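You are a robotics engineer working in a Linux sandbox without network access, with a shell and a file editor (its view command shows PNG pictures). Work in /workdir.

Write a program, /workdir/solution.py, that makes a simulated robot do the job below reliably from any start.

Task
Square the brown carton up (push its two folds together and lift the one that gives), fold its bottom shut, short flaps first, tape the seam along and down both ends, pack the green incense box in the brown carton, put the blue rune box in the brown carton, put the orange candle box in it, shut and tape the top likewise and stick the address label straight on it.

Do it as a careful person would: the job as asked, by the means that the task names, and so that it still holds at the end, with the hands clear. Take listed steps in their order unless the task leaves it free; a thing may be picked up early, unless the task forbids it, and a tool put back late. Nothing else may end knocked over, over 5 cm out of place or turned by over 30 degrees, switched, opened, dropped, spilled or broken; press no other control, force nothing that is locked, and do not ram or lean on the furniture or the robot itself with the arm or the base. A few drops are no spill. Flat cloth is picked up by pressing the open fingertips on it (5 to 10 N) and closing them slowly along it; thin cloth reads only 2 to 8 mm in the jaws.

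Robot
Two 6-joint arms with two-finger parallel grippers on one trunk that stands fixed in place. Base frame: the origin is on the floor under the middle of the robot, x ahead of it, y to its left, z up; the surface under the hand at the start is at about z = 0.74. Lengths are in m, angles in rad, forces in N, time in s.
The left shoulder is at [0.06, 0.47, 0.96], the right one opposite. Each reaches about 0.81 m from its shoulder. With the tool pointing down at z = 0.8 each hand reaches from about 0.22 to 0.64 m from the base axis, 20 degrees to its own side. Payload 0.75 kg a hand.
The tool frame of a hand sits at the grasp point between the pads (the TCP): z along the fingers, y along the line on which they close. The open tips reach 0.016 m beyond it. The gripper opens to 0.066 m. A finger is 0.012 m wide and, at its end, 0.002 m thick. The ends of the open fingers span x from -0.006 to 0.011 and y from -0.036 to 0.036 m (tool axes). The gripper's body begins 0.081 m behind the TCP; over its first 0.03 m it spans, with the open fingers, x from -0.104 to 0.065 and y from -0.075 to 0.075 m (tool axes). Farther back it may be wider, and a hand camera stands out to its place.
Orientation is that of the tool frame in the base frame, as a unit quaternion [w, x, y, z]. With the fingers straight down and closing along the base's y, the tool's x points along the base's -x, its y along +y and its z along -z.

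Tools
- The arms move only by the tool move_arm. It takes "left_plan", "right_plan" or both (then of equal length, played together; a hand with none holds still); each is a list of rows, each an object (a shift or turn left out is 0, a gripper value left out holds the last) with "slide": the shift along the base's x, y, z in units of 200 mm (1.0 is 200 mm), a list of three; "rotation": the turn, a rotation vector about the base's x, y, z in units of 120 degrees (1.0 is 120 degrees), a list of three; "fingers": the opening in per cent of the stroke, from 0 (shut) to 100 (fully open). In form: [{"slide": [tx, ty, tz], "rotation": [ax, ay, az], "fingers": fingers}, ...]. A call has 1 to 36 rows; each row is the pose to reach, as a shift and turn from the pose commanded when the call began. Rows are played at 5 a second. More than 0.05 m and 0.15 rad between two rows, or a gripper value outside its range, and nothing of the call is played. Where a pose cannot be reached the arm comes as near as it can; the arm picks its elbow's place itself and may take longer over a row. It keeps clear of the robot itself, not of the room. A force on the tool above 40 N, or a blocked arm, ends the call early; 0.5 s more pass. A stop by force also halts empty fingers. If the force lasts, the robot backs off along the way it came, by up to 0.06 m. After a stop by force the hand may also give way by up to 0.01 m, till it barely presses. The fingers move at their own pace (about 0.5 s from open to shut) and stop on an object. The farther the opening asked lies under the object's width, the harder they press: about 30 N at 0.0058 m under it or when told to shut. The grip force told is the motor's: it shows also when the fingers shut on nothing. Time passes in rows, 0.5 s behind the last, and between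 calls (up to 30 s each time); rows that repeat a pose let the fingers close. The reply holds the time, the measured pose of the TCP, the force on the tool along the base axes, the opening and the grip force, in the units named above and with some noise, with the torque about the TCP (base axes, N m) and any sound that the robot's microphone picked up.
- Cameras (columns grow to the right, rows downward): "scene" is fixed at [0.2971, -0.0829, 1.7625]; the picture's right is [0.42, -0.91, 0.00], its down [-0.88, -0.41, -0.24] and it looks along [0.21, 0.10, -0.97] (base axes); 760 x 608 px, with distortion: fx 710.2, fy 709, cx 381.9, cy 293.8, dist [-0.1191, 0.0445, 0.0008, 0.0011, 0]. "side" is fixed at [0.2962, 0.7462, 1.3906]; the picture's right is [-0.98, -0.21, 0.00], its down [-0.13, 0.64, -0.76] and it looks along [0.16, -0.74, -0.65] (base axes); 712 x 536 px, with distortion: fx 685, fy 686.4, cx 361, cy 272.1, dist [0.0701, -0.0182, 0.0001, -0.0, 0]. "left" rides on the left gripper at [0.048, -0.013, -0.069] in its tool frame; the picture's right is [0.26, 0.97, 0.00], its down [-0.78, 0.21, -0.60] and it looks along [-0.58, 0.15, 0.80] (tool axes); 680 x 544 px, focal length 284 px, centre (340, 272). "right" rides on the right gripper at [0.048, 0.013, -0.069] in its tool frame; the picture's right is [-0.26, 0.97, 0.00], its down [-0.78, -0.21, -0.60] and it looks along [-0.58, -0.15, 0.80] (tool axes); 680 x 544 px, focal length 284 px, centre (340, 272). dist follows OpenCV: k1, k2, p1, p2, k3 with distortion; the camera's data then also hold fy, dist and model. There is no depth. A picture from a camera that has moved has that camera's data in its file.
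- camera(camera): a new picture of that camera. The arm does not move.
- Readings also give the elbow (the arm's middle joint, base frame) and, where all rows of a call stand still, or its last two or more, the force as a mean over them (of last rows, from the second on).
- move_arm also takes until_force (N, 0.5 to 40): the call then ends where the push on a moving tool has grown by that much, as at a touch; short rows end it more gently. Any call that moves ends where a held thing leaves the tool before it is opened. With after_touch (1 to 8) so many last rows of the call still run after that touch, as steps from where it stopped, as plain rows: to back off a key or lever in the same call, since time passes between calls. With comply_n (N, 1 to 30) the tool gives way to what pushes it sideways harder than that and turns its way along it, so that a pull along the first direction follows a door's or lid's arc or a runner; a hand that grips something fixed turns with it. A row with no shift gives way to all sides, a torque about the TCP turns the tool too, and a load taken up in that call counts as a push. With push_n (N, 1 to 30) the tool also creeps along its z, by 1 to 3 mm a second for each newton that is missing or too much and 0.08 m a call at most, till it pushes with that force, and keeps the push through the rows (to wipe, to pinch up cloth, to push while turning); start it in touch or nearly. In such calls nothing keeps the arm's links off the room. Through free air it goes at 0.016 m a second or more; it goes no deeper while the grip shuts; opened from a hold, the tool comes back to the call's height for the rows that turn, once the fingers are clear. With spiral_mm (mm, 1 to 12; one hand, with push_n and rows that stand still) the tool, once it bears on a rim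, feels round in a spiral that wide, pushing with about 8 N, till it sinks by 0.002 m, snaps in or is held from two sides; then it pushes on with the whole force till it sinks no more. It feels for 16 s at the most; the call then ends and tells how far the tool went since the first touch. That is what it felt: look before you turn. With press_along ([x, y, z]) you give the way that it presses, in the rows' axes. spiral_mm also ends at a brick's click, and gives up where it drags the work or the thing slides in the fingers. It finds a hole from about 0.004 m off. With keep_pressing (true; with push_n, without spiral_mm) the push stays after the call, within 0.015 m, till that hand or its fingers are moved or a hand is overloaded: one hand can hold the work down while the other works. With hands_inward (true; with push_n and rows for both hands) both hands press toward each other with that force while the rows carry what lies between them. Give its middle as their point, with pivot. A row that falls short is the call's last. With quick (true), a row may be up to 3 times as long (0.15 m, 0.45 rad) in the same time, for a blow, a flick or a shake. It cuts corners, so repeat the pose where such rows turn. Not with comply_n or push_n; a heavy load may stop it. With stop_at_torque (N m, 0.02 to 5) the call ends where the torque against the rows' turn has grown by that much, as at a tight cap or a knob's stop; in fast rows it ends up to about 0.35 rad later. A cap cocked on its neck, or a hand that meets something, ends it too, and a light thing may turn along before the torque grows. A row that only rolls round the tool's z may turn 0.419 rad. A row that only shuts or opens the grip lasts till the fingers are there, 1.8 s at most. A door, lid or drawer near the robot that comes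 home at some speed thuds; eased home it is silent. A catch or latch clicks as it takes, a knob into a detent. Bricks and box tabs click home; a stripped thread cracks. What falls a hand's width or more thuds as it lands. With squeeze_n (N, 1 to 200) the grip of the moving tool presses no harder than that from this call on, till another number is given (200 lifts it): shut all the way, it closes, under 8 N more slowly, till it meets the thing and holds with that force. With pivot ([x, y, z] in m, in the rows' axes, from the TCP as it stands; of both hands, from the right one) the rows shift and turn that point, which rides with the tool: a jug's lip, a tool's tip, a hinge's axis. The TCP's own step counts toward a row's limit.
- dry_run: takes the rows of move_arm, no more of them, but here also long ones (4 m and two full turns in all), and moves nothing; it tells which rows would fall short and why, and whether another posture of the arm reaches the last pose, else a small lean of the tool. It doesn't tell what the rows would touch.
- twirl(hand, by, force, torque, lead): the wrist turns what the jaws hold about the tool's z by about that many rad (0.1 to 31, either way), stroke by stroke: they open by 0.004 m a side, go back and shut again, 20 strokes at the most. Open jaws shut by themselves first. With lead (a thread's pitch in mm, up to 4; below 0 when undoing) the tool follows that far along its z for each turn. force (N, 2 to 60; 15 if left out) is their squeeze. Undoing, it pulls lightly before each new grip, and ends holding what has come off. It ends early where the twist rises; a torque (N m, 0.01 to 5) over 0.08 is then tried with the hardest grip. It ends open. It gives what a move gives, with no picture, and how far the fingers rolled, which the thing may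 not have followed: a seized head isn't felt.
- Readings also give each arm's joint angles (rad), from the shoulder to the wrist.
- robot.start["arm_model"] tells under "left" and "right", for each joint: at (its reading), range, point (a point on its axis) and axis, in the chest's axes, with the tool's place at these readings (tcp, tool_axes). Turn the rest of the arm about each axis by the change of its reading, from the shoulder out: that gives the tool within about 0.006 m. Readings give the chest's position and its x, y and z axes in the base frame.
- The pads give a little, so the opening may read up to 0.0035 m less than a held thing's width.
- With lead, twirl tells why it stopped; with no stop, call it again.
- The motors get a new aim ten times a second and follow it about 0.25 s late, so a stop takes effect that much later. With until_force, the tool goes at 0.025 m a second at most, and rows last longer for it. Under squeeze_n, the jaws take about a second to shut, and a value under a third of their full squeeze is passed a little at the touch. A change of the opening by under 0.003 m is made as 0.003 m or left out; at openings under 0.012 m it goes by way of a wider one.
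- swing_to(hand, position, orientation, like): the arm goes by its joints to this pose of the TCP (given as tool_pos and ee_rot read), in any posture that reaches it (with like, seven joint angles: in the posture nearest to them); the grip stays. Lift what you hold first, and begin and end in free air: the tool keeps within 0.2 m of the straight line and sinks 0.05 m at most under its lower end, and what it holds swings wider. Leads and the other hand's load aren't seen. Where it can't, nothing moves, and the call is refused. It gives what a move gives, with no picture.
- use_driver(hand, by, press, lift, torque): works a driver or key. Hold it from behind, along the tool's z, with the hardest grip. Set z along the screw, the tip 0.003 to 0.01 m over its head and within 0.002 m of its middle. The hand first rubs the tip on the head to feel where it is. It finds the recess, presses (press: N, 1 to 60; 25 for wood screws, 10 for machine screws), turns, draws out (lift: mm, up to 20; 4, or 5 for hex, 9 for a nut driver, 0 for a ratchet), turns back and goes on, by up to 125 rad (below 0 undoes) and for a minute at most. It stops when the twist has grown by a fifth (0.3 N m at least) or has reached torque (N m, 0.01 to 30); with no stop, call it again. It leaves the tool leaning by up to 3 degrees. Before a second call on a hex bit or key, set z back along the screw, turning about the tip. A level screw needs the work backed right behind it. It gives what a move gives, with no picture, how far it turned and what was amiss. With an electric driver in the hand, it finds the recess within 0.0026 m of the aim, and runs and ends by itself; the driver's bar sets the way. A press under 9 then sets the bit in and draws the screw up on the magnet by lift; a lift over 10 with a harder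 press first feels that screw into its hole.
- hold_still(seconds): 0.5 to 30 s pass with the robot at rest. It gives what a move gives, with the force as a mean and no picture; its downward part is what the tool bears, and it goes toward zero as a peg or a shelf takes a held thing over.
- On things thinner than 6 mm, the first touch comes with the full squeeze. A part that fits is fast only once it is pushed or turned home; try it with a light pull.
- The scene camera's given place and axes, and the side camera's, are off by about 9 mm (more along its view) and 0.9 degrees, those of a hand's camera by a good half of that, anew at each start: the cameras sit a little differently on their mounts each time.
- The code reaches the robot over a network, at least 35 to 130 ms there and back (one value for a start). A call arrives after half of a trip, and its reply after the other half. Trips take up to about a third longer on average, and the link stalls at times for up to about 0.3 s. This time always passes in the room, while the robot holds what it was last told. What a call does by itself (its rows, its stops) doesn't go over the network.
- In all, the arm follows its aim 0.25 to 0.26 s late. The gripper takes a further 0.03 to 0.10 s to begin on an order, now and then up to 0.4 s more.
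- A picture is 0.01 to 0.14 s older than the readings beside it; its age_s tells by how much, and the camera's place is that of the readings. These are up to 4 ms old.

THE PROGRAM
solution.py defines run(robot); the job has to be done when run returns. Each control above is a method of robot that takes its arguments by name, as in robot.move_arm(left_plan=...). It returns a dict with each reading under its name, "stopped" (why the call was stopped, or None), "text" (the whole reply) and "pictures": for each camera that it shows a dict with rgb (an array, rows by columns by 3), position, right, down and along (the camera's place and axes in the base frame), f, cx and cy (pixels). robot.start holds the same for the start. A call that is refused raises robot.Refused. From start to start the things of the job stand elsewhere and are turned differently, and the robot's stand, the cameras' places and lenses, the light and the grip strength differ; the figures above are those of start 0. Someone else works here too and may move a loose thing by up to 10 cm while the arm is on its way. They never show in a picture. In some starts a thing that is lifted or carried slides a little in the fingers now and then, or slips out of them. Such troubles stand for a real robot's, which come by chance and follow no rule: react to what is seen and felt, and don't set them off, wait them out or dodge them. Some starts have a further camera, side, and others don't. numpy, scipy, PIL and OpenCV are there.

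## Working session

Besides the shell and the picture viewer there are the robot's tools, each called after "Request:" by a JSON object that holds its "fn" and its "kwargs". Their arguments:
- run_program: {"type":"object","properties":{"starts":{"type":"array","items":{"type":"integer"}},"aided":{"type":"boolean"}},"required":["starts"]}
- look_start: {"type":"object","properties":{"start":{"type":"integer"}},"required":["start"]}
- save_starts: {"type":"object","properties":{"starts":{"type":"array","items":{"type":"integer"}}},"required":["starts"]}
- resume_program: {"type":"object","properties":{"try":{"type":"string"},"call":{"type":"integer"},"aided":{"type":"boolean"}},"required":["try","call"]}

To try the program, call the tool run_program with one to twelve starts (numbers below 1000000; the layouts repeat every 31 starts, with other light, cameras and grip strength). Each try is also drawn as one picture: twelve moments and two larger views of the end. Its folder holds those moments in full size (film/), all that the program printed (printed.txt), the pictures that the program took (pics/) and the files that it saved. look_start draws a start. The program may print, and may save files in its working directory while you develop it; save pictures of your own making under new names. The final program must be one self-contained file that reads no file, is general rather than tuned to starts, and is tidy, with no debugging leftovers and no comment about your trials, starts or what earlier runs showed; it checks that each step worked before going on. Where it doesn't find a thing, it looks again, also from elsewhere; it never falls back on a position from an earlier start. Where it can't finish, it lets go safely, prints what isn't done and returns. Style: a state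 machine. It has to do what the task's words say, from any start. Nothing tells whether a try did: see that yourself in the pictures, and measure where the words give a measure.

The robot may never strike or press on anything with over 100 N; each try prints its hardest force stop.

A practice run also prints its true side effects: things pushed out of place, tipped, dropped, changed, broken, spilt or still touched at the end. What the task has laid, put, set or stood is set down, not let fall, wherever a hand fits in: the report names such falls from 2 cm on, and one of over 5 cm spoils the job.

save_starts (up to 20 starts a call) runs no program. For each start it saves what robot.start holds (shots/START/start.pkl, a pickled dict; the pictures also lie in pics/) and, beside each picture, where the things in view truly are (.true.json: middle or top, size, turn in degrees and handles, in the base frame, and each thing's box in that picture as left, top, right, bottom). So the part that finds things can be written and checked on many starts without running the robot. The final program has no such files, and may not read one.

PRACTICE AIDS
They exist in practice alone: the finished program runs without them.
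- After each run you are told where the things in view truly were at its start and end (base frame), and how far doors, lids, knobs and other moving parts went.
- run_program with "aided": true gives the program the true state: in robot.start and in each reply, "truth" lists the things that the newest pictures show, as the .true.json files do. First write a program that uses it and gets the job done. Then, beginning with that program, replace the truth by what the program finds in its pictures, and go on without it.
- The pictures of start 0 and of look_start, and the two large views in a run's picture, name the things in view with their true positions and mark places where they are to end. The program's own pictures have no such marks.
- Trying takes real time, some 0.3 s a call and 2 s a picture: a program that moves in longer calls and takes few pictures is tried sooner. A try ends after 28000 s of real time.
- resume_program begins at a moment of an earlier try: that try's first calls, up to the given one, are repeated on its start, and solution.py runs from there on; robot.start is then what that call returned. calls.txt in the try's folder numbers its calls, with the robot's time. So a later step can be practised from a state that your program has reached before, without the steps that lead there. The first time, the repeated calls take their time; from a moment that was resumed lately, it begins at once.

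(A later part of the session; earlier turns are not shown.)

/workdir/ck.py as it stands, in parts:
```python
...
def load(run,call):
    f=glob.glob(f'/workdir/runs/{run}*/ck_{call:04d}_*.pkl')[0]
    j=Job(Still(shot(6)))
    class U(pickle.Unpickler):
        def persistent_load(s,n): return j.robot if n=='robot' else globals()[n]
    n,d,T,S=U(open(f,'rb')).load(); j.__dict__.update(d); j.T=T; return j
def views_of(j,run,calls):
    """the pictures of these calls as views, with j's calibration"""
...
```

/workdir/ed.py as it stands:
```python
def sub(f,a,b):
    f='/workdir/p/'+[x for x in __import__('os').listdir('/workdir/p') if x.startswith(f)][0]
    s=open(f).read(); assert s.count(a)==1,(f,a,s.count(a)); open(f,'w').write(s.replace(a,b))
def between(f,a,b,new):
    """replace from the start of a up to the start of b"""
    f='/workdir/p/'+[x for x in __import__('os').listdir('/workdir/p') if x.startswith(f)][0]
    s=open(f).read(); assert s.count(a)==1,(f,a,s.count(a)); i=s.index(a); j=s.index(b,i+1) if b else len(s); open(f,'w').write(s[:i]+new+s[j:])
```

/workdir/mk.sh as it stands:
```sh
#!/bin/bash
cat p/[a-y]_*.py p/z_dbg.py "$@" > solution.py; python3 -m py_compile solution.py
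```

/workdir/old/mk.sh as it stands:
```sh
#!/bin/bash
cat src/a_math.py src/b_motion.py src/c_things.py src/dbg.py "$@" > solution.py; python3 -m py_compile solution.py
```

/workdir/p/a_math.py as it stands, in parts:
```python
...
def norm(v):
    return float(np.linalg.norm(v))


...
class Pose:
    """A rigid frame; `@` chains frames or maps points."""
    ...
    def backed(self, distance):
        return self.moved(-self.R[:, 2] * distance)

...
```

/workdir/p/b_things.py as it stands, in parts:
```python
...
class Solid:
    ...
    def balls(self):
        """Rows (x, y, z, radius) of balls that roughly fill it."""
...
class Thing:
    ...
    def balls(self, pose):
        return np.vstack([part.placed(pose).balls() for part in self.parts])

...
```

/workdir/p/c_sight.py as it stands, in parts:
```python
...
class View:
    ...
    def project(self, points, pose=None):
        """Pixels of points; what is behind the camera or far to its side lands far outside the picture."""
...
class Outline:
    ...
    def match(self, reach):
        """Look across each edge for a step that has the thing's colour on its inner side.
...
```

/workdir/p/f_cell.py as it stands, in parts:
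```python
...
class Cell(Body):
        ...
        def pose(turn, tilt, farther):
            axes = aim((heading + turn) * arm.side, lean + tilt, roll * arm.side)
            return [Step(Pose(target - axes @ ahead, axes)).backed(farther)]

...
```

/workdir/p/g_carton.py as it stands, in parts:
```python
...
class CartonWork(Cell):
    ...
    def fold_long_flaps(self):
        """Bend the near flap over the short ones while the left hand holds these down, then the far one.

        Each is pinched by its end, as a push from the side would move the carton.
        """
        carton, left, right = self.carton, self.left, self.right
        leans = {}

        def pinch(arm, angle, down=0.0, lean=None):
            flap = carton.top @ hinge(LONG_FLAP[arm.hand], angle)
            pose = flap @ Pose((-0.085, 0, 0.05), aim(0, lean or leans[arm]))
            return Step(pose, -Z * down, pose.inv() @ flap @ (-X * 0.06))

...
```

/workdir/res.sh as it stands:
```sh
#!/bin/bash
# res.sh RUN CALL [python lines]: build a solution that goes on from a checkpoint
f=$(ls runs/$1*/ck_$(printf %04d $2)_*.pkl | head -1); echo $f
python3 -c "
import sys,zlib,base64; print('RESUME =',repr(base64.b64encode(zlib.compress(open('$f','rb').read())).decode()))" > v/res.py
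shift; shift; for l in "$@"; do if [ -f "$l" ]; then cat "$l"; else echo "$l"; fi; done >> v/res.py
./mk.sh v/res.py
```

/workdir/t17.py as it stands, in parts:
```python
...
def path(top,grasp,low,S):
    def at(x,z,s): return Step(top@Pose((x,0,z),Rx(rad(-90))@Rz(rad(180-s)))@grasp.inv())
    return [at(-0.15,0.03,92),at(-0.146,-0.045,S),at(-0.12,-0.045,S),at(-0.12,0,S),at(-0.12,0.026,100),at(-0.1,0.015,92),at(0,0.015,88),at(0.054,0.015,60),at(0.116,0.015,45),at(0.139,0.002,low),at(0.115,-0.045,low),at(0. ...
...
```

View /tmp/m.png

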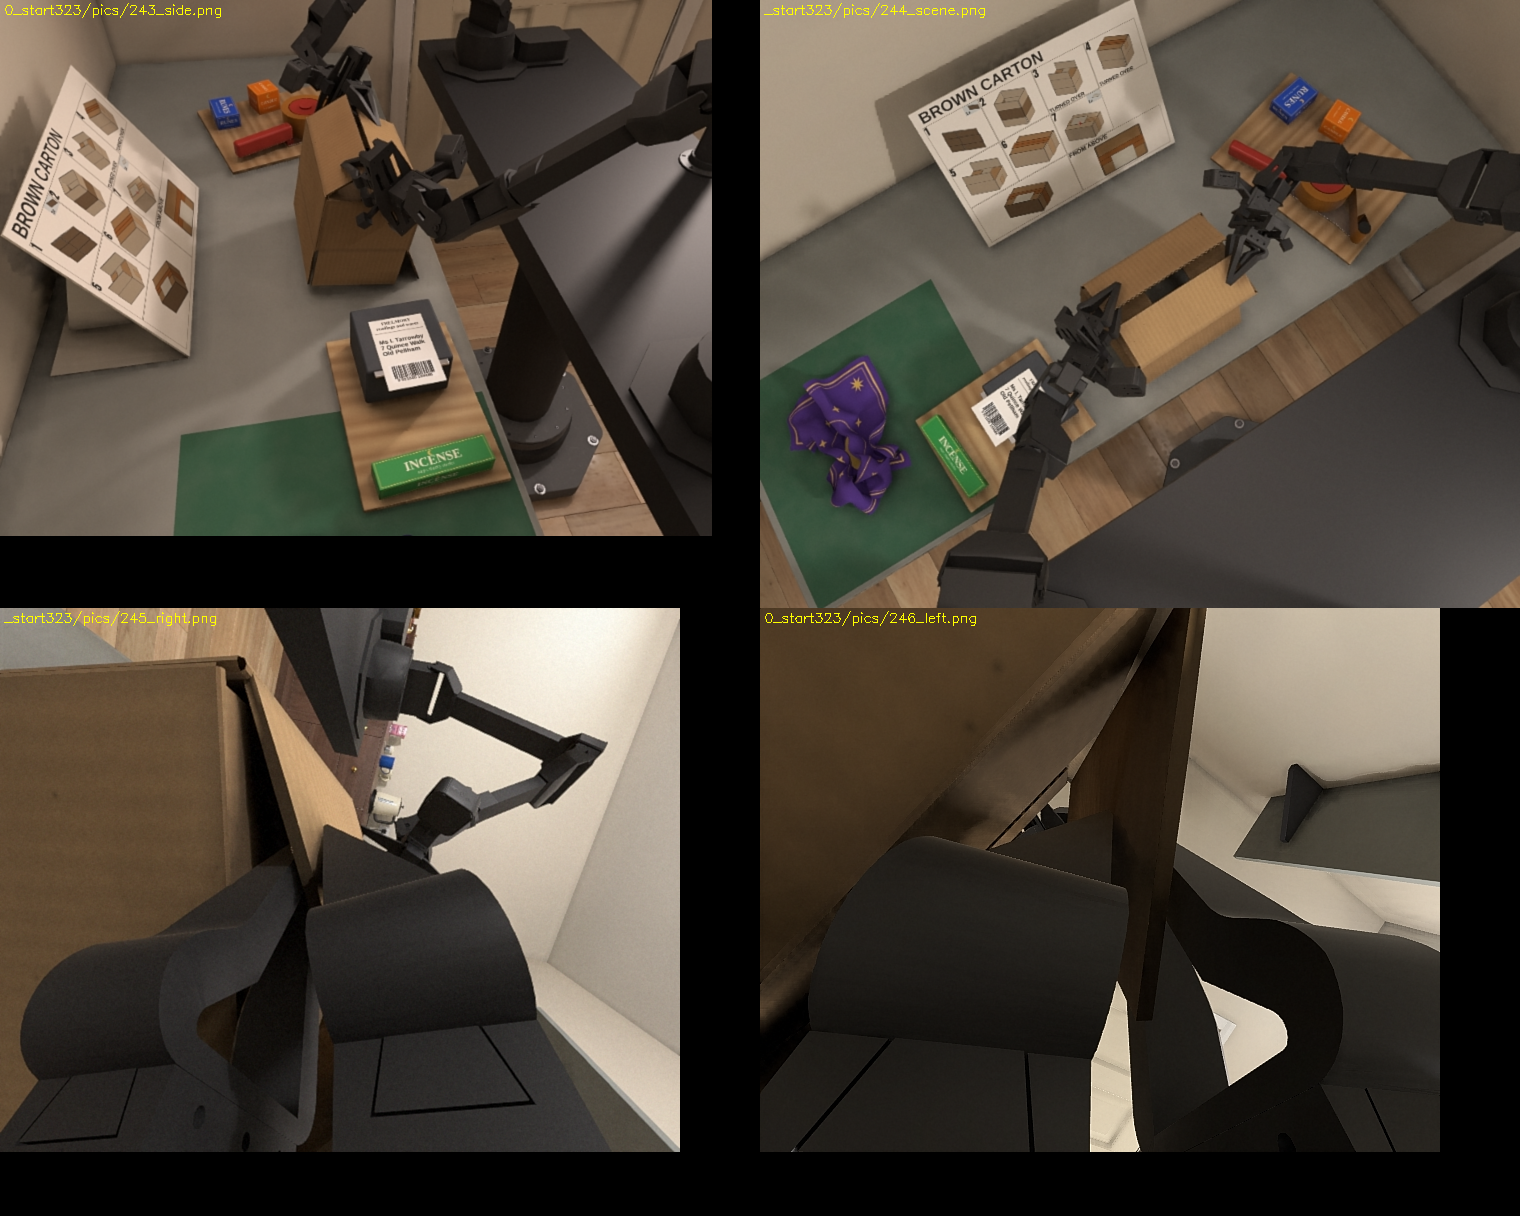

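```bash
cd /workdir && cat > t74.py <<'EOF'
exec(open('ck.py').read())
j=load('130_start323',211); V=views_of(j,'130_start323',[208,209,210]); ims=[]
print(j.left.pose.p,j.left.pose.R,j.left.q,j.left.goal,j.left.asked,j.left.read)
for v,k in zip(V,(3,3,3)):
    im=cv2.imread(v.file); M,R=j.left.balls(); M=M[0]; c=v.project(j.left.pose.backed(0.08).p[None])[0].astype(int); h=110
    im=cv2.copyMakeBorder(im,h,h,h,h,0)[c[1]:c[1]+2*h,c[0]:c[0]+2*h]; im=cv2.resize(im,None,fx=k,fy=k,interpolation=cv2.INTER_CUBIC); im=np.uint8(255*(im/255)**0.6); raw=im.copy()
    for m,r in zip(M,R):
        p=(v.project(m[None])[0]-c+h+0.5)*k
        if r>0.011: cv2.circle(im,tuple(p.astype(int)),int(r*v.focal[0]/((m-v.pose.p)@v.pose.R[:,2])*k),(0,255,0),1)
    ims.append(np.vstack([raw,im]))
cv2.imwrite('/tmp/m.png',np.hstack(ims))
EOF
export OMP_NUM_THREADS=1 OPENBLAS_NUM_THREADS=1; python3 t74.py
```

```text
[0.4519 0.0891 0.9668] [[ 0.8044  0.3459  0.4829]
 [ 0.4896  0.0743 -0.8688]
 [-0.3364  0.9353 -0.1096]] [ 0.6169  0.3698  2.0767 -0.6069 -0.8521 -0.8492] [ 0.6178  0.4221  2.0833 -0.6086 -0.8432 -0.9135] [ 0.6289  0.4225  2.0965 -0.6153 -0.8828 -0.9491] [ 0.622   0.3728  2.0785 -0.6181 -0.8927 -0.88  ]
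```

View /tmp/m.png

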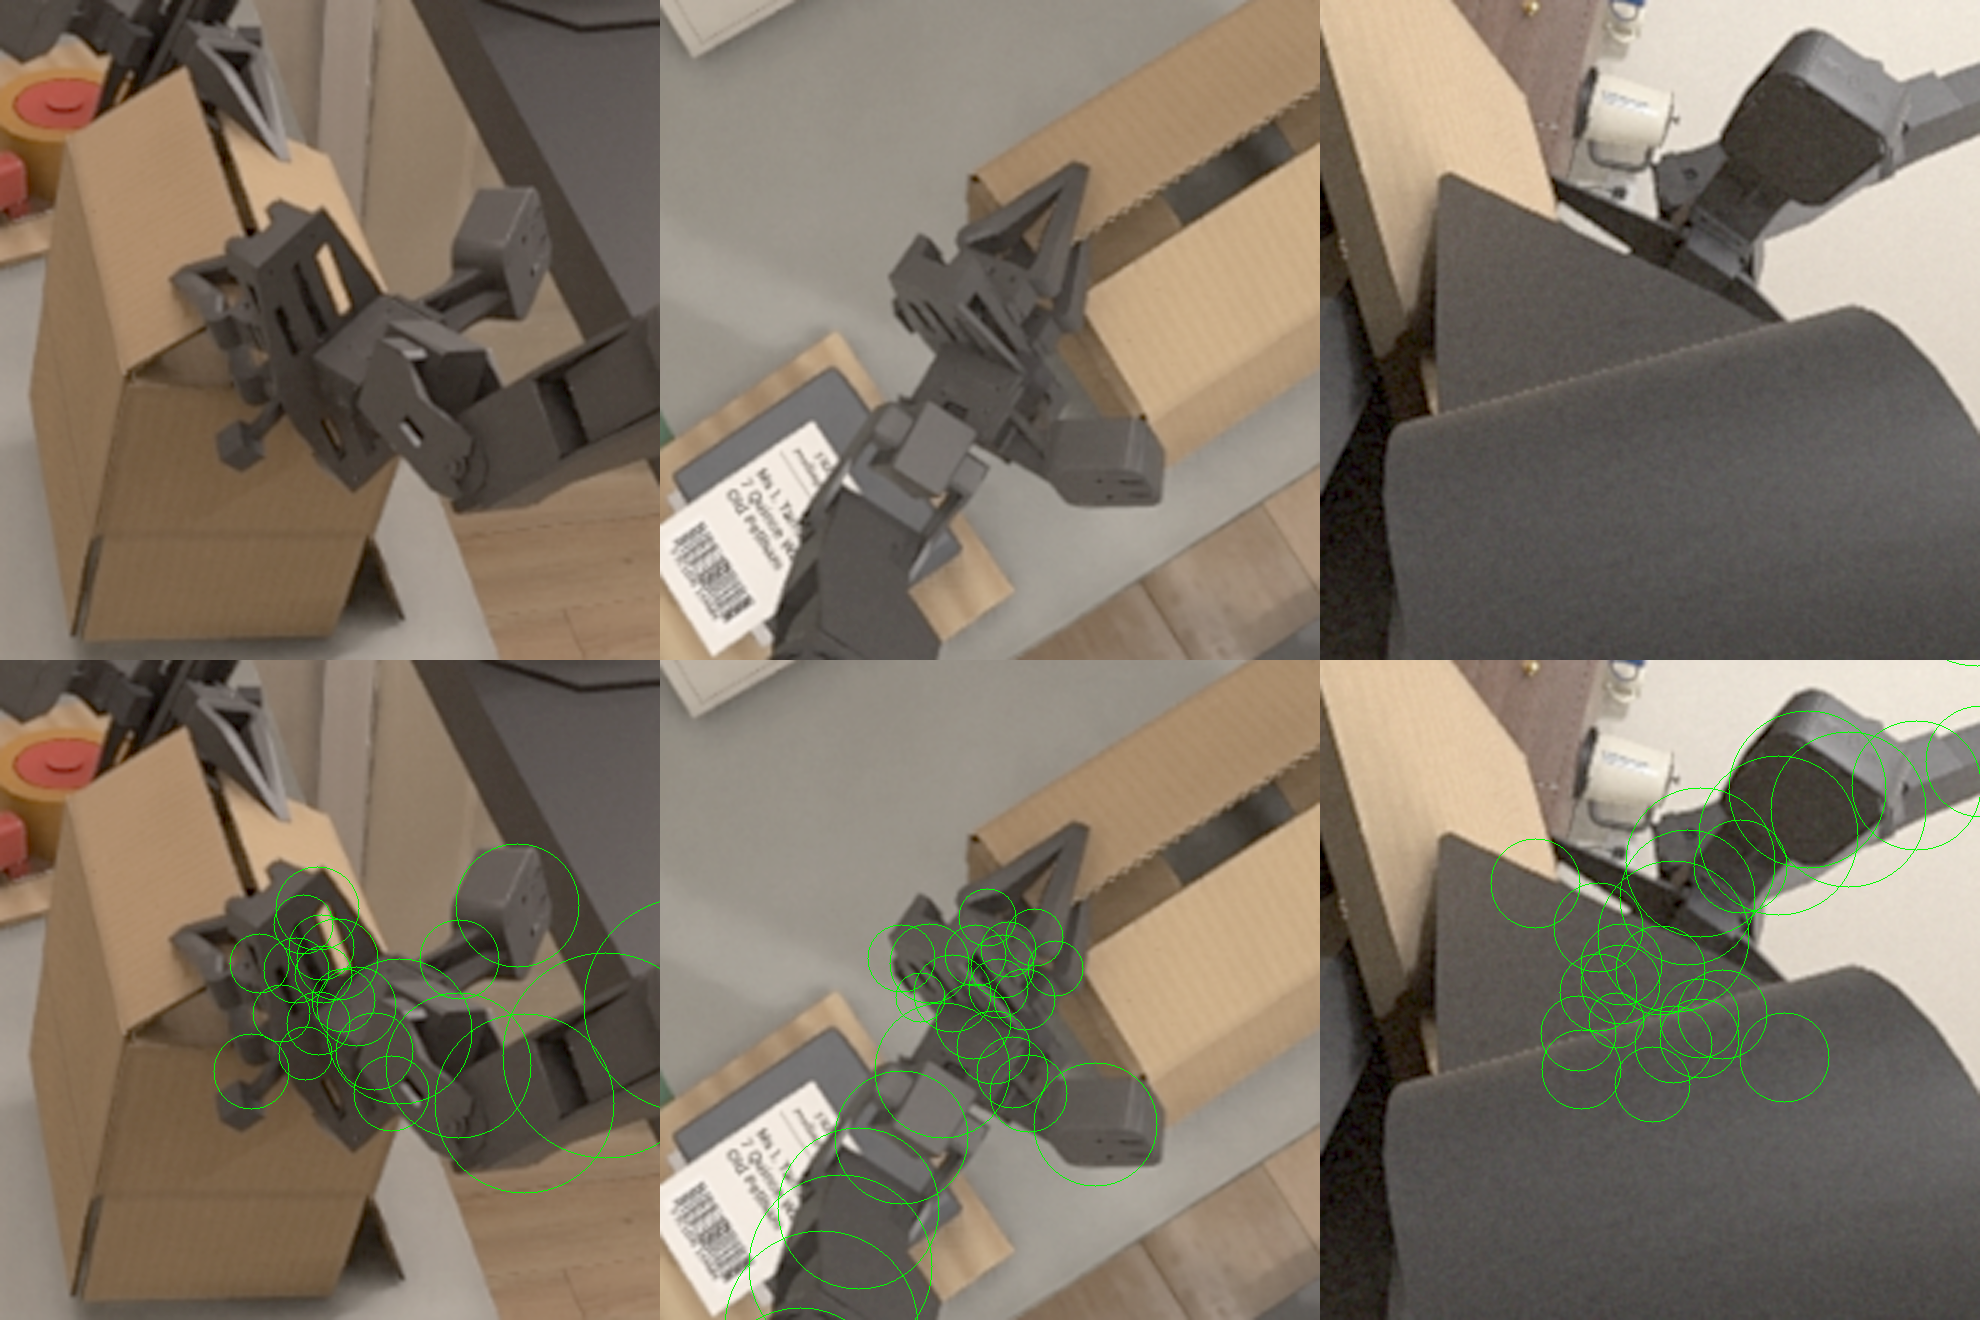

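```bash
cd /workdir && cat > t75.py <<'EOF'
"""high force readings by state"""
import glob,re,pickle,os,sys,numpy as np,collections
H=collections.defaultdict(list); N=collections.Counter()
for d in sorted(glob.glob(f'runs/{sys.argv[1]}_*/')):
    if not os.path.exists(d+'rec.pkl'): continue
    L=open(d+'log.txt').read().split('\n'); S=[(int(l.split()[0]),l.split()[1]) for l in L if re.match(r'\d+ [A-Z_]+ ',l)]+[(9999,'')]
    start,rec=pickle.load(open(d+'rec.pkl','rb')); base=min(int(os.path.basename(f)[3:7]) for f in glob.glob(d+'ck_*.pkl'))
    for (a,s),(b,_) in zip(S,S[1:]):
        N[s]+=1
        for h in ('left','right'):
            F=[(np.linalg.norm(r[h+'_wrist_force']),i+base+1) for i,(n,c,r) in enumerate(rec) if a<=i+base<b and 'left_wrist_force' in r]
            if F: f,n=max(F); H[s,h].append((f,d[14:-1],n,b-n))
for (s,h),v in H.items():
    v.sort(reverse=True); print('%-14s %s n%3d med%3.0f |'%(s,h[0],N[s],np.median([x[0] for x in v])),' '.join('%.0f@%s#%d(-%d)'%x for x in v[:6] if x[0]>20))
EOF
python3 t75.py '12[138]'; cat > e1.py <<'EOF'
from ed import *
sub('g_', "pose = flap @ Pose((-0.085, 0, 0.05)", "pose = flap @ Pose((-0.094, 0, 0.05)")
sub('g_', '''        Each is pinched by its end, as a push from the side would move the carton.
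''', '''        Each is pinched, as a push from the side would move the carton, and by its very end, lest the fingers meet the
        other one.
''')
EOF
python3 e1.py; sed -i 's/        for c in (.side.*/        return/; /try: self.call/d; /except Trouble: pass/d; /raise Halt/d' v/lf.py; echo "OPT['stop']=lambda j,s: s not in (State.LONG_FLAPS,State.RECOVER)" >> v/lf.py; cat v/lf.py; ./res.sh 128_start323 177 v/lf.py
```

```text
SURVEY         l n 22 med 16 | 
SURVEY         r n 22 med 13 | 
LINE_UP        l n 23 med 11 | 
LINE_UP        r n 23 med 11 | 
SQUARE         l n 24 med 21 | 30@239#122(-16) 30@239#84(-6) 27@245#130(-16) 26@317#61(-16) 25@234#88(-16) 25@241#84(-16)
SQUARE         r n 24 med 20 | 38@320#80(-16) 28@247#79(-16) 27@264#85(-16) 26@318#82(-16) 25@324#85(-16) 24@323#114(-16)
STAND          l n 44 med 16 | 
STAND          r n 44 med 16 | 
TRUE_UP        l n 11 med 13 | 
TRUE_UP        r n 11 med 13 | 
BEND           l n 22 med  8 | 
BEND           r n 22 med  8 | 
SHORT_FLAPS    l n 50 med  9 | 
SHORT_FLAPS    r n 50 med  9 | 
LONG_FLAPS     l n 45 med 16 | 38@234#218(-8) 36@323#205(-8) 36@246#198(-8) 35@319#161(-8) 35@243#210(-8) 35@320#193(-8)
LONG_FLAPS     r n 45 med 10 | 24@245#247(-9)
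CREASE         l n 45 med 16 | 
CREASE         r n 45 med  9 | 
RECOVER        l n 12 med  7 | 
RECOVER        r n 12 med  7 | 
TURN           l n 70 med 14 | 21@258#557(-10) 21@320#565(-11)
TURN           r n 70 med 10 | 
TAKE_GUN       l n 44 med  7 | 
TAKE_GUN       r n 44 med 11 | 
TAPE           l n 49 med 21 | 24@319#642(-40) 24@239#679(-15) 23@234#780(-13) 23@318#268(-15) 23@245#416(-9) 23@319#609(-13)
TAPE           r n 49 med 21 | 24@243#319(-9) 24@242#646(-9) 24@234#897(-9) 23@320#288(-7) 23@324#292(-7) 23@264#298(-8)
INSPECT_TAPE   l n 48 med  8 | 
INSPECT_TAPE   r n 48 med  1 | 
PUT_GUN        l n 44 med  8 | 
PUT_GUN        r n 44 med 11 | 20@247#654(-6)
TIP_OVER       l n 22 med 13 | 
TIP_OVER       r n 22 med 12 | 
SPREAD         l n 44 med 13 | 
SPREAD         r n 44 med 11 | 
PICK           l n 72 med  6 | 
PICK           r n 72 med  7 | 
STOW           l n 66 med  7 | 22@247#409(-15)
STOW           r n 66 med 16 | 23@247#474(-15) 21@240#465(-15) 21@247#442(-15) 21@321#491(-15) 21@237#484(-15) 21@246#483(-15)
PEEL           l n 22 med 14 | 24@239#728(-1) 21@318#664(-1)
PEEL           r n 22 med  6 | 
STICK          l n 22 med 12 | 
STICK          r n 22 med 12 | 
INSPECT_LABEL  l n 22 med  8 | 
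INSPECT_LABEL  r n 22 med  7 | 
_fo=Body.follow
def _f2(self,paths,*a,**k):
    L=self.left
    if list(paths)==[L] and len(paths[L])>8 and L.width<0.008:
        steps=paths[L]
        for part in (steps[:-6],steps[-6:-4],steps[-4:-2],steps[-2:]):
            _fo(self,{L:part},*a,**k); r=REC[-1][2]; log(ncall(),st(L),r['left_wrist_force'],r['left_wrist_torque'],report(self,0))
        return
    return _fo(self,paths,*a,**k)
Body.follow=_f2
OPT['stop']=lambda j,s: s not in (State.LONG_FLAPS,State.RECOVER)
runs/128_start323/ck_0177_LONG_FLAPS.pkl
```

Request:
{"fn": "resume_program", "kwargs": {"try": "128_start323", "call": 177, "aided": true}}

```text
start 323: the program ran to its end; ended at 368 s after 39 calls; force stops 0; side effects: none; picture: runs/131_start323/film.png
truly, at the start (base frame, m): brown carton middle [0.465, 0.085, 0.742], turned -90.0 degrees; green incense box middle [0.408, 0.453, 0.762], turned -174.0 degrees; brown carton inside top [0.42, 0.085, 0.818], turned -90.0 degrees; blue rune box middle [0.663, -0.45, 0.765], turned 102.0 degrees; orange candle box middle [0.572, -0.493, 0.774], turned 113.0 degrees; address label middle [0.416, 0.318, 0.824], turned -177.0 degrees; brown carton back bottom flap middle [0.376, -0.065, 0.751], turned to 0.0 degrees (shut 90.0, open 0.0); label feeder middle [0.418, 0.292, 0.786], turned -177.0 degrees; brown carton back wall middle [0.465, -0.065, 0.751], turned to 178.0 degrees (shut 90.0, open 0.0); brown carton left bottom flap middle [0.38, 0.12, 0.748], turned to 0.0 degrees (shut 90.0, open 0.0); brown carton left wall middle [0.465, 0.12, 0.748], turned to 2.0 degrees (shut 90.0, open 0.0); brown carton front bottom flap middle [0.376, 0.085, 0.742], turned to 0.0 degrees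 (shut 90.0, open 0.0); order board middle [0.414, 0.353, 0.744], turned -177.0 degrees; brown carton back top flap middle [0.554, -0.065, 0.751], turned to 0.0 degrees (shut 90.0, open 0.0); brown carton left top flap middle [0.55, 0.12, 0.748], turned to 0.0 degrees (shut 90.0, open 0.0); brown carton front top flap middle [0.554, 0.085, 0.742], turned to 0.0 degrees (shut 90.0, open 0.0)
truly, at the end (base frame, m): brown carton middle [0.344, 0.007, 0.866], turned -89.0 degrees; green incense box middle [0.408, 0.453, 0.762], turned -174.0 degrees; brown carton inside top [0.421, 0.007, 0.911], turned -89.0 degrees; blue rune box middle [0.663, -0.45, 0.765], turned 102.0 degrees; orange candle box middle [0.572, -0.493, 0.774], turned 113.0 degrees; address label middle [0.416, 0.318, 0.824], turned -177.0 degrees; brown carton left bottom flap middle [0.42, 0.081, 0.916], turned to 85.3 degrees (shut 90.0, open 0.0); brown carton right bottom flap middle [0.421, -0.066, 0.916], turned to 85.3 degrees (shut 90.0, open 0.0); brown carton left wall middle [0.42, 0.119, 0.866], turned to 89.9 degrees (shut 90.0, open 0.0); brown carton front bottom flap middle [0.366, 0.007, 0.948], turned to 35.2 degrees (shut 90.0, open 0.0); brown carton right wall middle [0.422, -0.105, 0.866], turned to 89.9 degrees (shut 90.0, open 0.0); brown carton back bottom flap middle [0.477, 0.008, 0.949], turned to 33.1 degrees (shut 90.0, open 0.0); label feeder middle [0.418, 0.292, 0.786], turned -177.0 degrees; brown carton left top flap middle [0.42, 0.119, 0.782], turned to 0.0 degrees (shut 90.0, open 0.0); brown carton right top flap middle [0.422, -0.104, 0.782], turned to 0.3 degrees (shut 90.0, open 0.0); brown carton back wall middle [0.497, 0.008, 0.866], turned to 90.1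 degrees (shut 90.0, open 0.0)
truly, parts that move: brown carton back bottom flap turns from 90 (shut) to 0 (open) degrees: 0 at the start, 0 to 69.3 on the way, 33.1 at the end; brown carton back wall turns from 90 (shut) to 0 (open) degrees: 178 at the start, 88.6 to 178 on the way, 90.1 at the end; brown carton left bottom flap turns from 90 (shut) to 0 (open) degrees: 0 at the start, 0 to 93.4 on the way, 85.3 at the end; brown carton left wall turns from 90 (shut) to 0 (open) degrees: 2 at the start, 2 to 91.4 on the way, 89.9 at the end; brown carton front bottom flap turns from 90 (shut) to 0 (open) degrees: 0 at the start, -0.2 to 64.1 on the way, 35.2 at the end; brown carton back top flap turns from 90 (shut) to 0 (open) degrees: 0 at the start, 0 to 1.2 on the way, 0.8 at the end; brown carton left top flap turns from 90 (shut) to 0 (open) degrees: 0 at the start, 0 to 0 on the way, 0 at the end; brown carton front top flap turns from 90 (shut) to 0 (open) degrees: 0 at the start, 0 to 2.1 on the way, 1.4 at the end
```

```bash
cd /workdir && cat runs/131_start323/log.txt | cut -c1-250
```

```text
205 l tip(474,87,950) err(0,0,1) w2.6 [8.3, -4.0, 1.7] [-0.37, 0.26, -0.23] M (421,5,866) h90 90 87 87 65 2 | T d(-0,-3,0) dh0.0 tilt0 91 87 89 64 34 / 0 0 2 1
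206 l tip(468,87,946) err(0,0,1) w2.6 [6.1, -3.6, 1.8] [0.18, 0.25, 0.08] M (421,5,866) h90 90 87 87 65 2 | T d(-0,-4,0) dh0.0 tilt0 91 88 89 64 46 / 0 0 2 1
207 l tip(463,87,940) err(0,0,1) w2.4 [1.6, 1.0, 8.3] [-0.09, 0.17, -0.19] M (421,5,866) h90 90 87 87 65 2 | T d(-0,-4,0) dh0.1 tilt0 91 88 89 64 58 / 0 0 2 1
208 l tip(460,88,933) err(1,1,2) w2.4 [0.3, 1.7, 8.7] [0.07, 0.11, -0.09] M (421,5,866) h90 90 87 87 65 2 | T d(-0,-4,0) dh-0.0 tilt0 91 89 89 64 69 / 0 0 2 1
177 LONG_FLAPS cf0.72 w0.74 M (422,7,866) h91 90 87 87 33 35 | T d(1,-1,0) dh0.4 tilt0 90 85 85 35 33 / 0 0 1 1
calls 216 cpu 3
```

```bash
cd /workdir && cat > t76.py <<'EOF'
exec(open('ck.py').read())
import re as _re
for d in sorted(glob.glob('runs/12[138]_*/')):
    if not os.path.exists(d+'rec.pkl'): continue
    L=open(d+'log.txt').read().split('\n'); S=[(int(l.split()[0]),l.split()[1],l) for l in L if _re.match(r'\d+ [A-Z_]+ ',l)]
    start,rec=pickle.load(open(d+'rec.pkl','rb')); base=min(int(os.path.basename(f)[3:7]) for f in glob.glob(d+'ck_*.pkl'))
    for (a,s,l),(b,_,_) in zip(S,S[1:]):
        if s!='SQUARE': continue
        R=[r for i,(n,c,r) in enumerate(rec) if a<=i+base<b and 'left_wrist_force' in r and n=='move_arm' and r['right_tool_pos'][2]<0.78]
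        k=max(range(min(5,len(R))),key=lambda i:R[i]['left_wrist_force'][2]+R[i]['right_wrist_force'][2])
        print(d[5:-1],_re.findall(r'feel\S+',l),'TROUBLE' in l,' '.join('%.0f/%.0f'%(r['left_wrist_force'][2],r['right_wrist_force'][2]) for r in R[:k+1]), 'z %.4f %.4f'%(R[k]['left_tool_pos'][2],R[k]['right_tool_pos'][2]),'x %.2f y %.2f'%tuple(R[k]['right_tool_pos'][:2]))
EOF
export OMP_NUM_THREADS=1 OPENBLAS_NUM_THREADS=1; python3 t76.py
```

```text
121_start234 ['feel(4,0)'] False 3/3 2/-4 -4/-5 -4/-5 18/17 z 0.7573 0.7564 x 0.46 y -0.23
121_start237 ['feel(3,-1)'] False 2/2 -4/3 -4/2 -4/2 16/13 z 0.7586 0.7575 x 0.46 y -0.26
121_start239 ['feel(3,-2)'] True 3/2 -5/-4 -5/-4 -5/-4 24/13 z 0.7544 0.7595 x 0.49 y -0.24
121_start239 ['feel(4,-2)'] False 3/3 3/-4 4/-6 24/13 z 0.7545 0.7596 x 0.49 y -0.24
121_start240 ['feel(1,-2)'] False 2/2 3/3 2/2 15/12 z 0.7539 0.7620 x 0.47 y -0.30
121_start242 ['feel(-0,-2)'] False 4/3 14/11 z 0.7621 0.7597 x 0.50 y -0.27
121_start243 ['feel(0,-1)'] False 3/3 1/2 1/-4 3/-4 14/11 z 0.7565 0.7562 x 0.47 y -0.18
121_start244 ['feel(0,-1)'] False 4/3 -4/1 -5/-4 -5/-4 18/10 z 0.7586 0.7595 x 0.52 y -0.22
123_start241 ['feel(2,-1)'] False 3/3 2/3 3/2 20/15 z 0.7555 0.7604 x 0.47 y -0.24
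123_start245 ['feel(2,-2)'] False 4/3 3/3 3/2 3/2 21/12 z 0.7572 0.7603 x 0.49 y -0.24
123_start246 ['feel(-1,0)'] False 3/3 2/-3 2/-5 2/-5 10/12 z 0.7597 0.7581 x 0.49 y -0.19
123_start247 ['feel(1,1)'] False 2/3 2/-5 15/25 z 0.7582 0.7551 x 0.44 y -0.25
123_start257 ['feel(-1,-3)'] False 3/2 2/2 -5/-4 19/15 z 0.7612 0.7601 x 0.49 y -0.23
123_start258 ['feel(-1,1)'] False 2/2 -4/-5 -4/-5 2/-5 10/18 z 0.7580 0.7567 x 0.44 y -0.25
123_start264 ['feel(1,1)'] False 3/3 -4/4 -4/4 -4/3 17/21 z 0.7565 0.7558 x 0.46 y -0.18
128_start317 ['feel(1,-1)'] False 3/3 2/3 18/7 z 0.7591 0.7585 x 0.48 y -0.24
128_start318 ['feel(1,-0)'] False 2/3 3/3 -5/2 -4/-4 17/20 z 0.7592 0.7556 x 0.46 y -0.24
128_start319 ['feel(3,-3)'] False 3/3 1/2 0/-5 -4/-5 20/6 z 0.7614 0.7603 x 0.50 y -0.23
128_start320 ['feel(-1,1)'] False 4/3 3/3 2/-5 10/30 z 0.7578 0.7567 x 0.44 y -0.25
128_start321 ['feel(-2,1)'] False 3/3 2/3 16/17 z 0.7634 0.7554 x 0.47 y -0.25
128_start322 ['feel(2,-1)'] False 4/3 4/3 -4/3 -7/2 14/17 z 0.7558 0.7560 x 0.45 y -0.25
128_start323 ['feel(3,0)'] True 3/3 -5/3 -5/-5 -5/-4 15/18 z 0.7573 0.7578 x 0.44 y -0.22
128_start323 ['feel(3,0)'] False 2/3 16/19 z 0.7575 0.7577 x 0.44 y -0.22
128_start324 ['feel(1,0)'] False 3/2 3/3 -4/3 -4/3 17/18 z 0.7551 0.7553 x 0.50 y -0.23
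```

```bash
cd /workdir && grep -n "feel(" p/[a-y]*.py; cat p/h_tape.py
```

```text
p/d_motion.py:250:    def feel(self, steps, height, point):
p/g_carton.py:171:        levels = self.feel(beside, TABLE, REAR_CORNER)


# ------------------------------------------------------------------ taping

ON_WALL, ON_TOP, TAIL = HALF_LENGTH + ROLLER, BOARD - 0.0005 + ROLLER, -0.046     # places of the roller's middle
BRINK, LANDING = -0.007, -0.099                         # at the top of an end, and at the start of the seam
PRIED = ((0.0001, 0.0003, 0.002, 0.004, 0.008), (0, 2, 9, 16, 25))      # jaws' extra opening, gun's turn in them
DESCENTS = ((2, 0), (6, 4), (10, 4), (10, 7), (14, 4), (14, 7), (18, 7), (23, 7), (30, 7))   # the gun's slope and bank
TAPE_SHOWS = 0.18                                       # by so much tape is stronger in colour than card
SLIPPING = (0.008, 0.003, 0.008, 0.025, 0.07, 0.025)    # spreads of a thing's pose between the fingers
LEANS = (-15, -8, -22)                                  # of the fingers on the gun's handle


def gun_grip(lean):
    """The tool in the gun's frame: only the pads are on the handle, as near to the roll as leaves that free to turn."""
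    return touch(Pose(), vec(-0.177 + 0.0008 * lean, 0.032, -0.0135), aim(0, lean, 180)).pose


class Strip:
    """The gun hand's steps for a strip: up the right end, along the seam, down the left end, and the cut.

    A push across the gun pries the jaws open, so on the ends it lies as flat as the table and the arm allow:
    at the slopes steep and low at the strip's ends, and flatter towards the top. On the left end it may bank,
    which lifts the wrist over the robot's base.
    """

    def __init__(self, top, grasp, steep, low, bank):
        self.top, self.grasp, self.bank = top, grasp, bank
        self.steep, self.low = (steep, min(176, steep + 18)), (low, max(-4, low - 16))
        self.along = self.level = 0.0       # how far off the carton has been felt to be

    def at(self, x, z, slope=92, ahead=0.0, down=0.0, bank=0.0):
        upright = Pose((x + self.along, 0, z + self.level), Rx(rad(-90)) @ Rz(rad(180 - slope)))
        gun = self.top @ Pose(R=Rx(rad(bank))) @ upright
        return Step(gun @ self.grasp.inv(), self.top.R @ vec(ahead, 0, -down), self.grasp.p)

    def up(self, z, force=0.0, off=0.0):
        return self.at(-ON_WALL - off, z, np.interp(z, (TAIL, 0), self.steep), force)

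    def down(self, z, force=0.0, off=0.0):
        return self.at(ON_WALL + off, z, np.interp(z, (TAIL, 0), self.low), -force, bank=self.bank)

    def roller(self, hand, sag):
        """Where the roller is, by the pose of the hand and the degrees that the gun sags between the jaws."""
        hand = self.top.inv() @ hand
        lever = hand.R @ self.grasp.p
        return hand.p + Ry(math.copysign(rad(sag), lever[0])) @ lever - vec(self.along, 0, self.level)

    def lower(self):
        return [self.at(-ON_WALL - 0.025, 0.03), self.up(0, off=0.025), self.up(TAIL, off=0.016)]

    def hop(self, x, z):
        """From there on the right end to over the seam. Rolled flat round the edge, the gun would cut its tape."""
        return [self.at(x - 0.005, z, self.steep[1]), self.at(x - 0.006, z + 0.012, self.steep[1] - 15),
                self.at(-ON_WALL + 0.004, 0.03, 120), self.at(LANDING - 0.002, 0.028, 98)]

    def land(self, x):
        return [self.at(x, ON_TOP, 98), self.at(x + 0.002, ON_TOP, 98, 1.5, 8)]

    def begin(self):
        at = self.at
        return [at(-0.085, ON_TOP, 98, 1, 10), at(-0.02, ON_TOP, 95, 1, 10),
                at(-0.01, ON_TOP), at(-0.008, ON_TOP + 0.012)]

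    def go_on(self):
        at = self.at
        return [at(-0.018, ON_TOP + 0.008), at(-0.016, ON_TOP), at(-0.012, ON_TOP, 90, 0, 9),
                at(0.054, ON_TOP, 68, 0, 9), at(0.114, ON_TOP, 50, 0, 8), at(0.123, ON_TOP, 47, 0, 3),
                at(0.138, ON_TOP, 22 + self.low[1] / 2), self.down(BRINK, off=0.014)]

    def cut(self):
        at = self.at
        return [at(ON_WALL, TAIL, 66, -3, bank=self.bank), at(ON_WALL + 0.04, TAIL, 66), at(ON_WALL + 0.045, 0.07, 68)]

    def steps(self):
        return (self.lower() + [self.up(TAIL)] + self.hop(-ON_WALL, BRINK) + self.begin() + self.go_on()
                + [self.down(BRINK), self.down(TAIL)] + self.cut())


def holding_shut(top, lean):
    """The other hand's steps: its open fingers press both long flaps down, one on either side of the seam."""
    def at(x, z, force=0.0):
        return touch(top, vec(x, 0, z), aim(180, lean), REAR_CORNER, -Z * force)

    return [at(0.05, 0.075), at(0.05, 0.05), at(0.05, 0.003, 18), at(0.05, 0.006), at(0.055, 0.04), at(0.1, 0.05)]


def bracing(top, x, heading, lean, push=0.0):
    """Then it steadies the carton from the far flap, beside the tape."""
    def at(z, force=0.0):
        return touch(top, vec(x, -0.058, z), aim(heading, lean), REAR_CORNER, -Z * force)

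    return [at(0.035), at(0.003), at(0.003, push), at(0.003), at(0.04)]


class TapeWork(CartonWork):
    """Fetching the tape gun, taping the seam with it and putting it back."""

    def __init__(self, robot):
        super().__init__(robot)
        self.gun_home = None            # where the gun belongs while it is in use

    def regrasp(self, arm, views, pivots):
        """Learn how the thing in a hand lies. It may have slid along its x, and pivoted by one of these angles."""
        held, pin, pivot, slide = Thing(arm.thing.name, arm.thing.parts, arm.grasp), Pose(X * 0.003), 0, 0

        def score(pivot, slide):
            held.put(arm.pose @ pin @ Pose(R=Ry(rad(pivot))) @ pin.inv() @ Pose(arm.grasp.R[:, 0] * slide), SLIPPING)
            return showing(held, views, self.things)

        for _ in range(2):
            pivot = max(pivots, key=lambda pivot: score(pivot, slide))
            slide = max(np.r_[-0.012:0.04:0.004], key=lambda slide: score(pivot, slide))
        score(pivot, slide)
        fit([held], views, self.things, (12, 8, 4, 2))
        seen = agreement(held, views, self.things) > SURE * 0.7
        if seen:
            arm.carry(arm.thing, arm.pose.inv() @ held.pose)
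        return seen

    def take(self, arm, thing, grasp, least):
        """Close a hand on a thing that it has been put around."""
        self.grip([arm], 0)
        if arm.width < least:
            raise Trouble(f"the {arm.hand} hand has missed the {thing.name}")
        arm.carry(thing, grasp)
        arm.origin = arm.aim
        self.things = [other for other in self.things if other is not thing]

    def release(self, arm, opening):
        arm.carry(None)
        self.grip([arm], opening)

    # -------------------------------------------------------------- the gun

    def carry_gun(self, goal):
        """Take the gun to a posture so that its weight twists it least between the pads.

        If need be, the wrist turns over on the way while it is nearly straight and the forearm nearly level.
        """
        arm = self.right
        start, detours = arm.goal, [[]]
        for lift, pitch, share in around((0.3, 0, 0.6, -0.3), (0, 0.15, 0.3, -0.15), (0.5, 0, 1)):
            level = (start[0] + (goal[0] - start[0]) * share, lift, math.pi / 2 - lift - pitch)
            detours.append([vec(*level, q[3], math.copysign(0.25, q[4]), q[5]) for q in (start, goal)])

        def cost(vias):
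            ends = [start, *vias, goal]
            R = arm.fk(np.vstack([np.linspace(a, b, 12) for a, b in zip(ends, ends[1:])])).R
            twist = np.abs((np.cross(R @ arm.load[1], Z) * R[..., 1]).sum(-1)).max() * self.gun.weight
            return max(twist, 0.15) + 0.004 * np.abs(np.diff(ends, axis=0)).sum()

        self.travel(arm, goal, detours=sorted(detours, key=cost))

    def tipping(self, home, lying, hanging, twist, towards, swivel, tilt):
        """Steps from over the lying gun to the lifted one, given the grip for either. It is first stood up on its toe.

        Where the wrist cannot turn far enough, the gun lies a little twisted about the grip.
        """
        home = home @ flat_pose(*lying.p[:2], rad(twist)) @ Pose(-lying.p * (1, 1, 0))
        corners, side = np.vstack([part.corners() for part in self.gun.parts]), Rz(rad(towards)) @ X
        toe, steps = corners[np.argmax(corners @ (side - Z))], []
        for t in np.linspace(0, 1, 7):
            gun = Pose(toe, Rz(rad(swivel) * t ** 1.5) @ rv(np.cross(Z, side) * rad(tilt) * t)) @ Pose(-toe)
            gun = gun.moved(Z * (corners[:, 2].min() - (gun @ corners)[:, 2].min()))
            steps.append(Step(home @ gun @ lying.toward(hanging, t)))
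        return ([steps[0].moved(home.R @ vec(-0.005, 0, 0.055))] + steps
                + [steps[-1].moved(Z * 0.03), steps[-1].moved(Z * 0.08)])

    def gun_way(self, home, grips):
        """The best way to take the gun from a pose, or lay it there, with one of these pairs of grips."""
        arm, gun = self.right, self.gun
        solids, touchable = self.surroundings(gun, *self.trays), [self.table] + solids_of(self.trays)
        held = gun.balls(grips[0][1].inv())

        def room(postures):
            return np.minimum(clearance(arm.cover(postures, 0.04), solids, touchable),
                              clearance(arm.cover(postures, 0.02, held), solids) + 0.005)

        options = around(range(len(grips)), (0, 8, -8, 15, -15), (0, 25, -25, 50, -50, 65, -65), range(-120, 121, 30),
                         (79, 70))
        way = best_way(arm, lambda k, *rest: self.tipping(home, *grips[k], *rest), options, room,
                       strays((0, 0, 0, 0, 79), (0.04, 0.006, 0.001, 0.0008, 0.012)))
        if way is None:
            raise NoWay("the tape gun is out of reach")
        return way

    def fetching(self):
        """The best way to take the gun from where it lies, and the grip that it gives."""
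        grips = [(gun_grip(lean),) * 2 for lean in LEANS]
        way = self.gun_way(self.gun.pose, grips)
        return way, grips[way.option[0]][0]

    def take_gun(self):
        arm, gun = self.right, self.gun
        self.spot(gun)
        way, grip = self.fetching()
        self.approach({arm: way}, 0.04)
        self.confirm(gun, arm)
        steps = self.tipping(gun.pose, grip, grip, *way.option[1:])
        self.follow({arm: [steps[1].toward(steps[0], 0.25)]}, 0.015)
        self.settle(arm)
        self.follow({arm: [steps[1].moved(-Z * 0.001)]}, 0.004)
        self.take(arm, gun, grip.inv(), 0.012)
        self.gun_home = self.gun_home or gun.pose
        arm.load = (Z * 4, arm.grasp @ vec(-0.175, 0.04, 0))
        self.follow({arm: steps[2:-2]}, 0.012)
        arm.carry(gun, arm.grasp)
        self.follow({arm: steps[-2:]}, 0.012)

    def put_gun_back(self):
        """Stand the gun on its toe and lay it down; if need be, it pivots between the pads as it goes down."""
        arm, gun = self.right, self.gun
        grip = arm.grasp.inv()
        way = self.gun_way(self.gun_home, [(grip, grip)] + [(Pose(grip.p, gun_grip(lean).R), grip) for lean in LEANS])
        self.carry_gun(way.postures[-1])
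        self.follow({arm: [way.steps[-2], way.steps[-3].moved(Z * 0.012)]}, 0.02)
        self.settle(arm)
        self.follow({arm: way.steps[-3:-2]}, 0.004)
        arm.load = (Z * 4, arm.grasp @ vec(-0.175, 0.04, 0))
        self.follow({arm: way.steps[-4:0:-1]}, 0.012)
        gun.put(self.gun_home @ gun.rest.inv())
        self.release(arm, 0.04)
        self.follow({arm: way.steps[:1]})
        self.things.append(gun)
        self.rest(arm)
        if self.track(gun, self.visit(arm, gun.centre) + [self.picture(self.scene)]) < SURE:
            self.spot(gun)
        astray = norm(gun.centre - self.gun_home @ gun.pose.inv() @ gun.centre)
        if astray > 0.04 or gun.pose.gap(self.gun_home)[1] > rad(26):
            raise Trouble("the tape gun has not come to lie in its place")
        self.gun_home = None

    # -------------------------------------------------------------- the seam

    def taping_ways(self, grasp):
        """Ways for the gun hand, and for the other one holding and bracing."""
        left, right, carton = self.left, self.right, self.carton
        if abs(wrap(carton.ground.yaw - rad(132))) > rad(25):
            raise NoWay("the carton is turned the wrong way for taping")
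        held, solids = self.gun.balls(grasp), self.obstacles(carton, self.gun)
        tape = best_way(right, lambda *slopes: Strip(carton.top, grasp, *slopes).steps(),
                        [(steep, *rest) for steep in (172, 162, 152, 147, 141, 134) for rest in DESCENTS],
                        lambda postures: clearance(right.cover(postures, 0.02, held), solids),
                        strays((172, 2, 0), (0.002, 0.012, 0.008)), enough=0.006)
        if tape is None:
            raise NoWay("the seam is out of the gun's reach")
        along = (carton.top.inv() @ right.fk(tape.postures[::3]).p)[:, 0]
        first, second = [swept(right.cover(tape.postures[::3][part], 0.02, held))
                         for part in (along < 0, along > -0.06)]
        hold = self.plan(left, lambda lean: holding_shut(carton.top, lean), around((45, 55, 35, 25)),
                         strays(45, [0.003]), moving=[carton], opening=STROKE, other=first, least=-0.005)
        brace = self.plan(left, lambda *option: bracing(carton.top, *option),
                          around((-0.03, 0.02, 0.06), (135, 120, 150), (58, 50, 66)),
                          strays((-0.03, 135, 58), (0.5, 0.002, 0.004)), moving=[carton], other=second, least=-0.005)
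        return {"tape": tape, "hold": hold, "brace": brace}

    def taping_place(self):
        def place(ahead, aside, turn):
            return flat_pose(max(0.455, self.edge + 0.08) + ahead, aside, rad(124 + turn))

        return self.place_for(partial(self.taping_ways, self.fetching()[1].inv()),
                              around((0, 0.02, 0.04, -0.02), (-0.07, -0.09, -0.05, -0.025, 0, 0.03), (0, 8, 16)), place,
                              strays((0.02, -0.09, 0) if self.carton.bottom_shut else (0, -0.07, 0), (1.5, 1.5, 0.003)))

    def poise_gun(self):
        """Hang the gun beside the seam's end. It pivots between the pads as it is carried, so look how it hangs."""
        left, right = self.left, self.right
        for pivots in (np.r_[-60:40:3], np.r_[-6:7:3], (0,)):
            self.carry_gun(self.taping_ways(right.grasp)["tape"].postures[0])
            self.settle(right)
            before, roll = right.grasp, right.pose @ right.grasp @ self.gun.parts[1].pose.p
            views = self.glance(left, roll, 0.27, deg(self.carton.ground.yaw) - 205, 55) + [self.picture(self.scene)]
            if not self.regrasp(right, views, pivots):
                raise Trouble("the tape gun is not to be made out in the hand")
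            if before.gap(right.grasp)[0] < 0.008:
                break

    def tape(self, push):
        """Lay one strip, while the other hand steadies the carton with that push.

        The strip is sound if it rips off the roll low on the first end and does not snap from there to the cut.
        """
        left, right, carton = self.left, self.right, self.carton
        self.poise_gun()
        tape, hold, brace = self.taping_ways(right.grasp).values()
        holds = self.come_to(carton, {left: hold}, STROKE)[left]
        strip, width = Strip(carton.top, right.grasp, *tape.option), right.width

        def roller():
            return strip.roller(right.pose, np.interp(right.width - width, *PRIED))

        def go(steps, pace=0.008):
            self.follow({right: steps}, pace)

        def roll(wall, z, goal, force):
            """Meet an end wall at a height and roll along it to another; gives what is heard up to each height."""
            self.settle(right)
            go([wall(z), wall(z, 2)])
            for _ in range(2):
                if roller()[2] > -0.002:        # the tape has drawn it up onto the edge
                    go([wall(z, off=0.008), wall(z - 0.009, off=0.008), wall(z - 0.009), wall(z - 0.009, 2)])
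                    z -= 0.009
            x, way, sounds = roller()[0], np.sign(goal - z), []
            strip.along += np.clip(x - math.copysign(ON_WALL, x), -0.012, 0.012)
            go([wall(z, force - 1)])
            for _ in range(14):
                height = roller()[2]
                sounds.append((height, self.listen()))
                if (goal - height) * way < 0.003:
                    break
                z += way * np.clip((goal - height) * way * 0.8, 0.004, 0.011)
                go([wall(z, force)])
            return sounds

        self.follow({left: holds[1:3]}, 0.006)
        carton.expect(**{name: (90, 0) for name in carton.FLAPS})
        go(strip.lower(), 0.015)
        self.listen()
        first = roll(strip.up, TAIL, BRINK, 8)
        go(strip.hop(*roller()[::2]))
        self.settle(right)
        go(strip.land(LANDING))
        if roller()[0] < 0.004 - HALF_LENGTH:
            go([strip.at(LANDING, 0.026, 98)] + strip.land(LANDING + 0.008))
        strip.level += np.clip(roller()[2] - ON_TOP, -0.006, 0.006)
        go(strip.begin())

        self.follow({left: holds[3:]}, 0.012)
        self.travel(left, brace.postures[0], 0)
        braces = bracing(carton.top, *brace.option, push)
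        self.follow({left: braces[1:3]}, 0.008)
        go(strip.go_on())
        last = roll(strip.down, BRINK - 0.002, TAIL + 0.004, np.interp(right.squeeze, (23, 33), (5.5, 7)))
        go(strip.cut())
        self.follow({left: braces[3:]}, 0.01)
        self.carry_gun(tape.postures[0])
        return (any(sound for height, sound in first if height < TAIL + 0.014)
                and not any("snap" in sound for height, sound in first + last if height > TAIL + 0.014))

    def tape_shows(self, views, line, aside):
        """How much stronger in colour a line on the carton is than the card so far aside (nan where hidden)."""
        points = self.carton.top @ (line[:, None] + Y * vec(-0.007, 0.007, -aside, aside)[:, None])
        votes = []
        for view in views:
            seen, strength = view.shows(points), View.sample(view.strength, view.project(points))
            card = np.median(strength[:, 2:][seen[:, 2:]]) if seen[:, 2:].any() else np.nan
            votes.append(np.where(seen[:, :2].all(1), strength[:, :2].min(1) - card, np.nan))
        return np.fmax.reduce(votes)

    def look_at_tape(self):
        """Whether tape covers the whole seam, and whether it goes down the left end; also reads the long flaps."""
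        carton, views = self.carton, self.look_round()
        share = self.locate(views, **{name: (90, 0) for name in carton.FLAPS})
        seam = self.tape_shows(views, np.linspace((-0.1, 0, BOARD), (0.1, 0, BOARD), 17), 0.062)
        if share < SURE or (seam > TAPE_SHOWS).mean() < 0.3:
            if self.locate(views, near=(50, 25), far=(50, 25)) < SURE:
                raise Trouble("the carton is not as expected")
            return False, False
        facing = [view for view in views if (carton.top.inv() @ view.pose.p)[0] > HALF_LENGTH + 0.08] or views
        tail = self.tape_shows(facing, np.linspace((HALF_LENGTH, 0, -0.008), (HALF_LENGTH, 0, -0.036), 5), 0.05)
        return not (seam < TAPE_SHOWS).any(), not (tail < TAPE_SHOWS).any()
```

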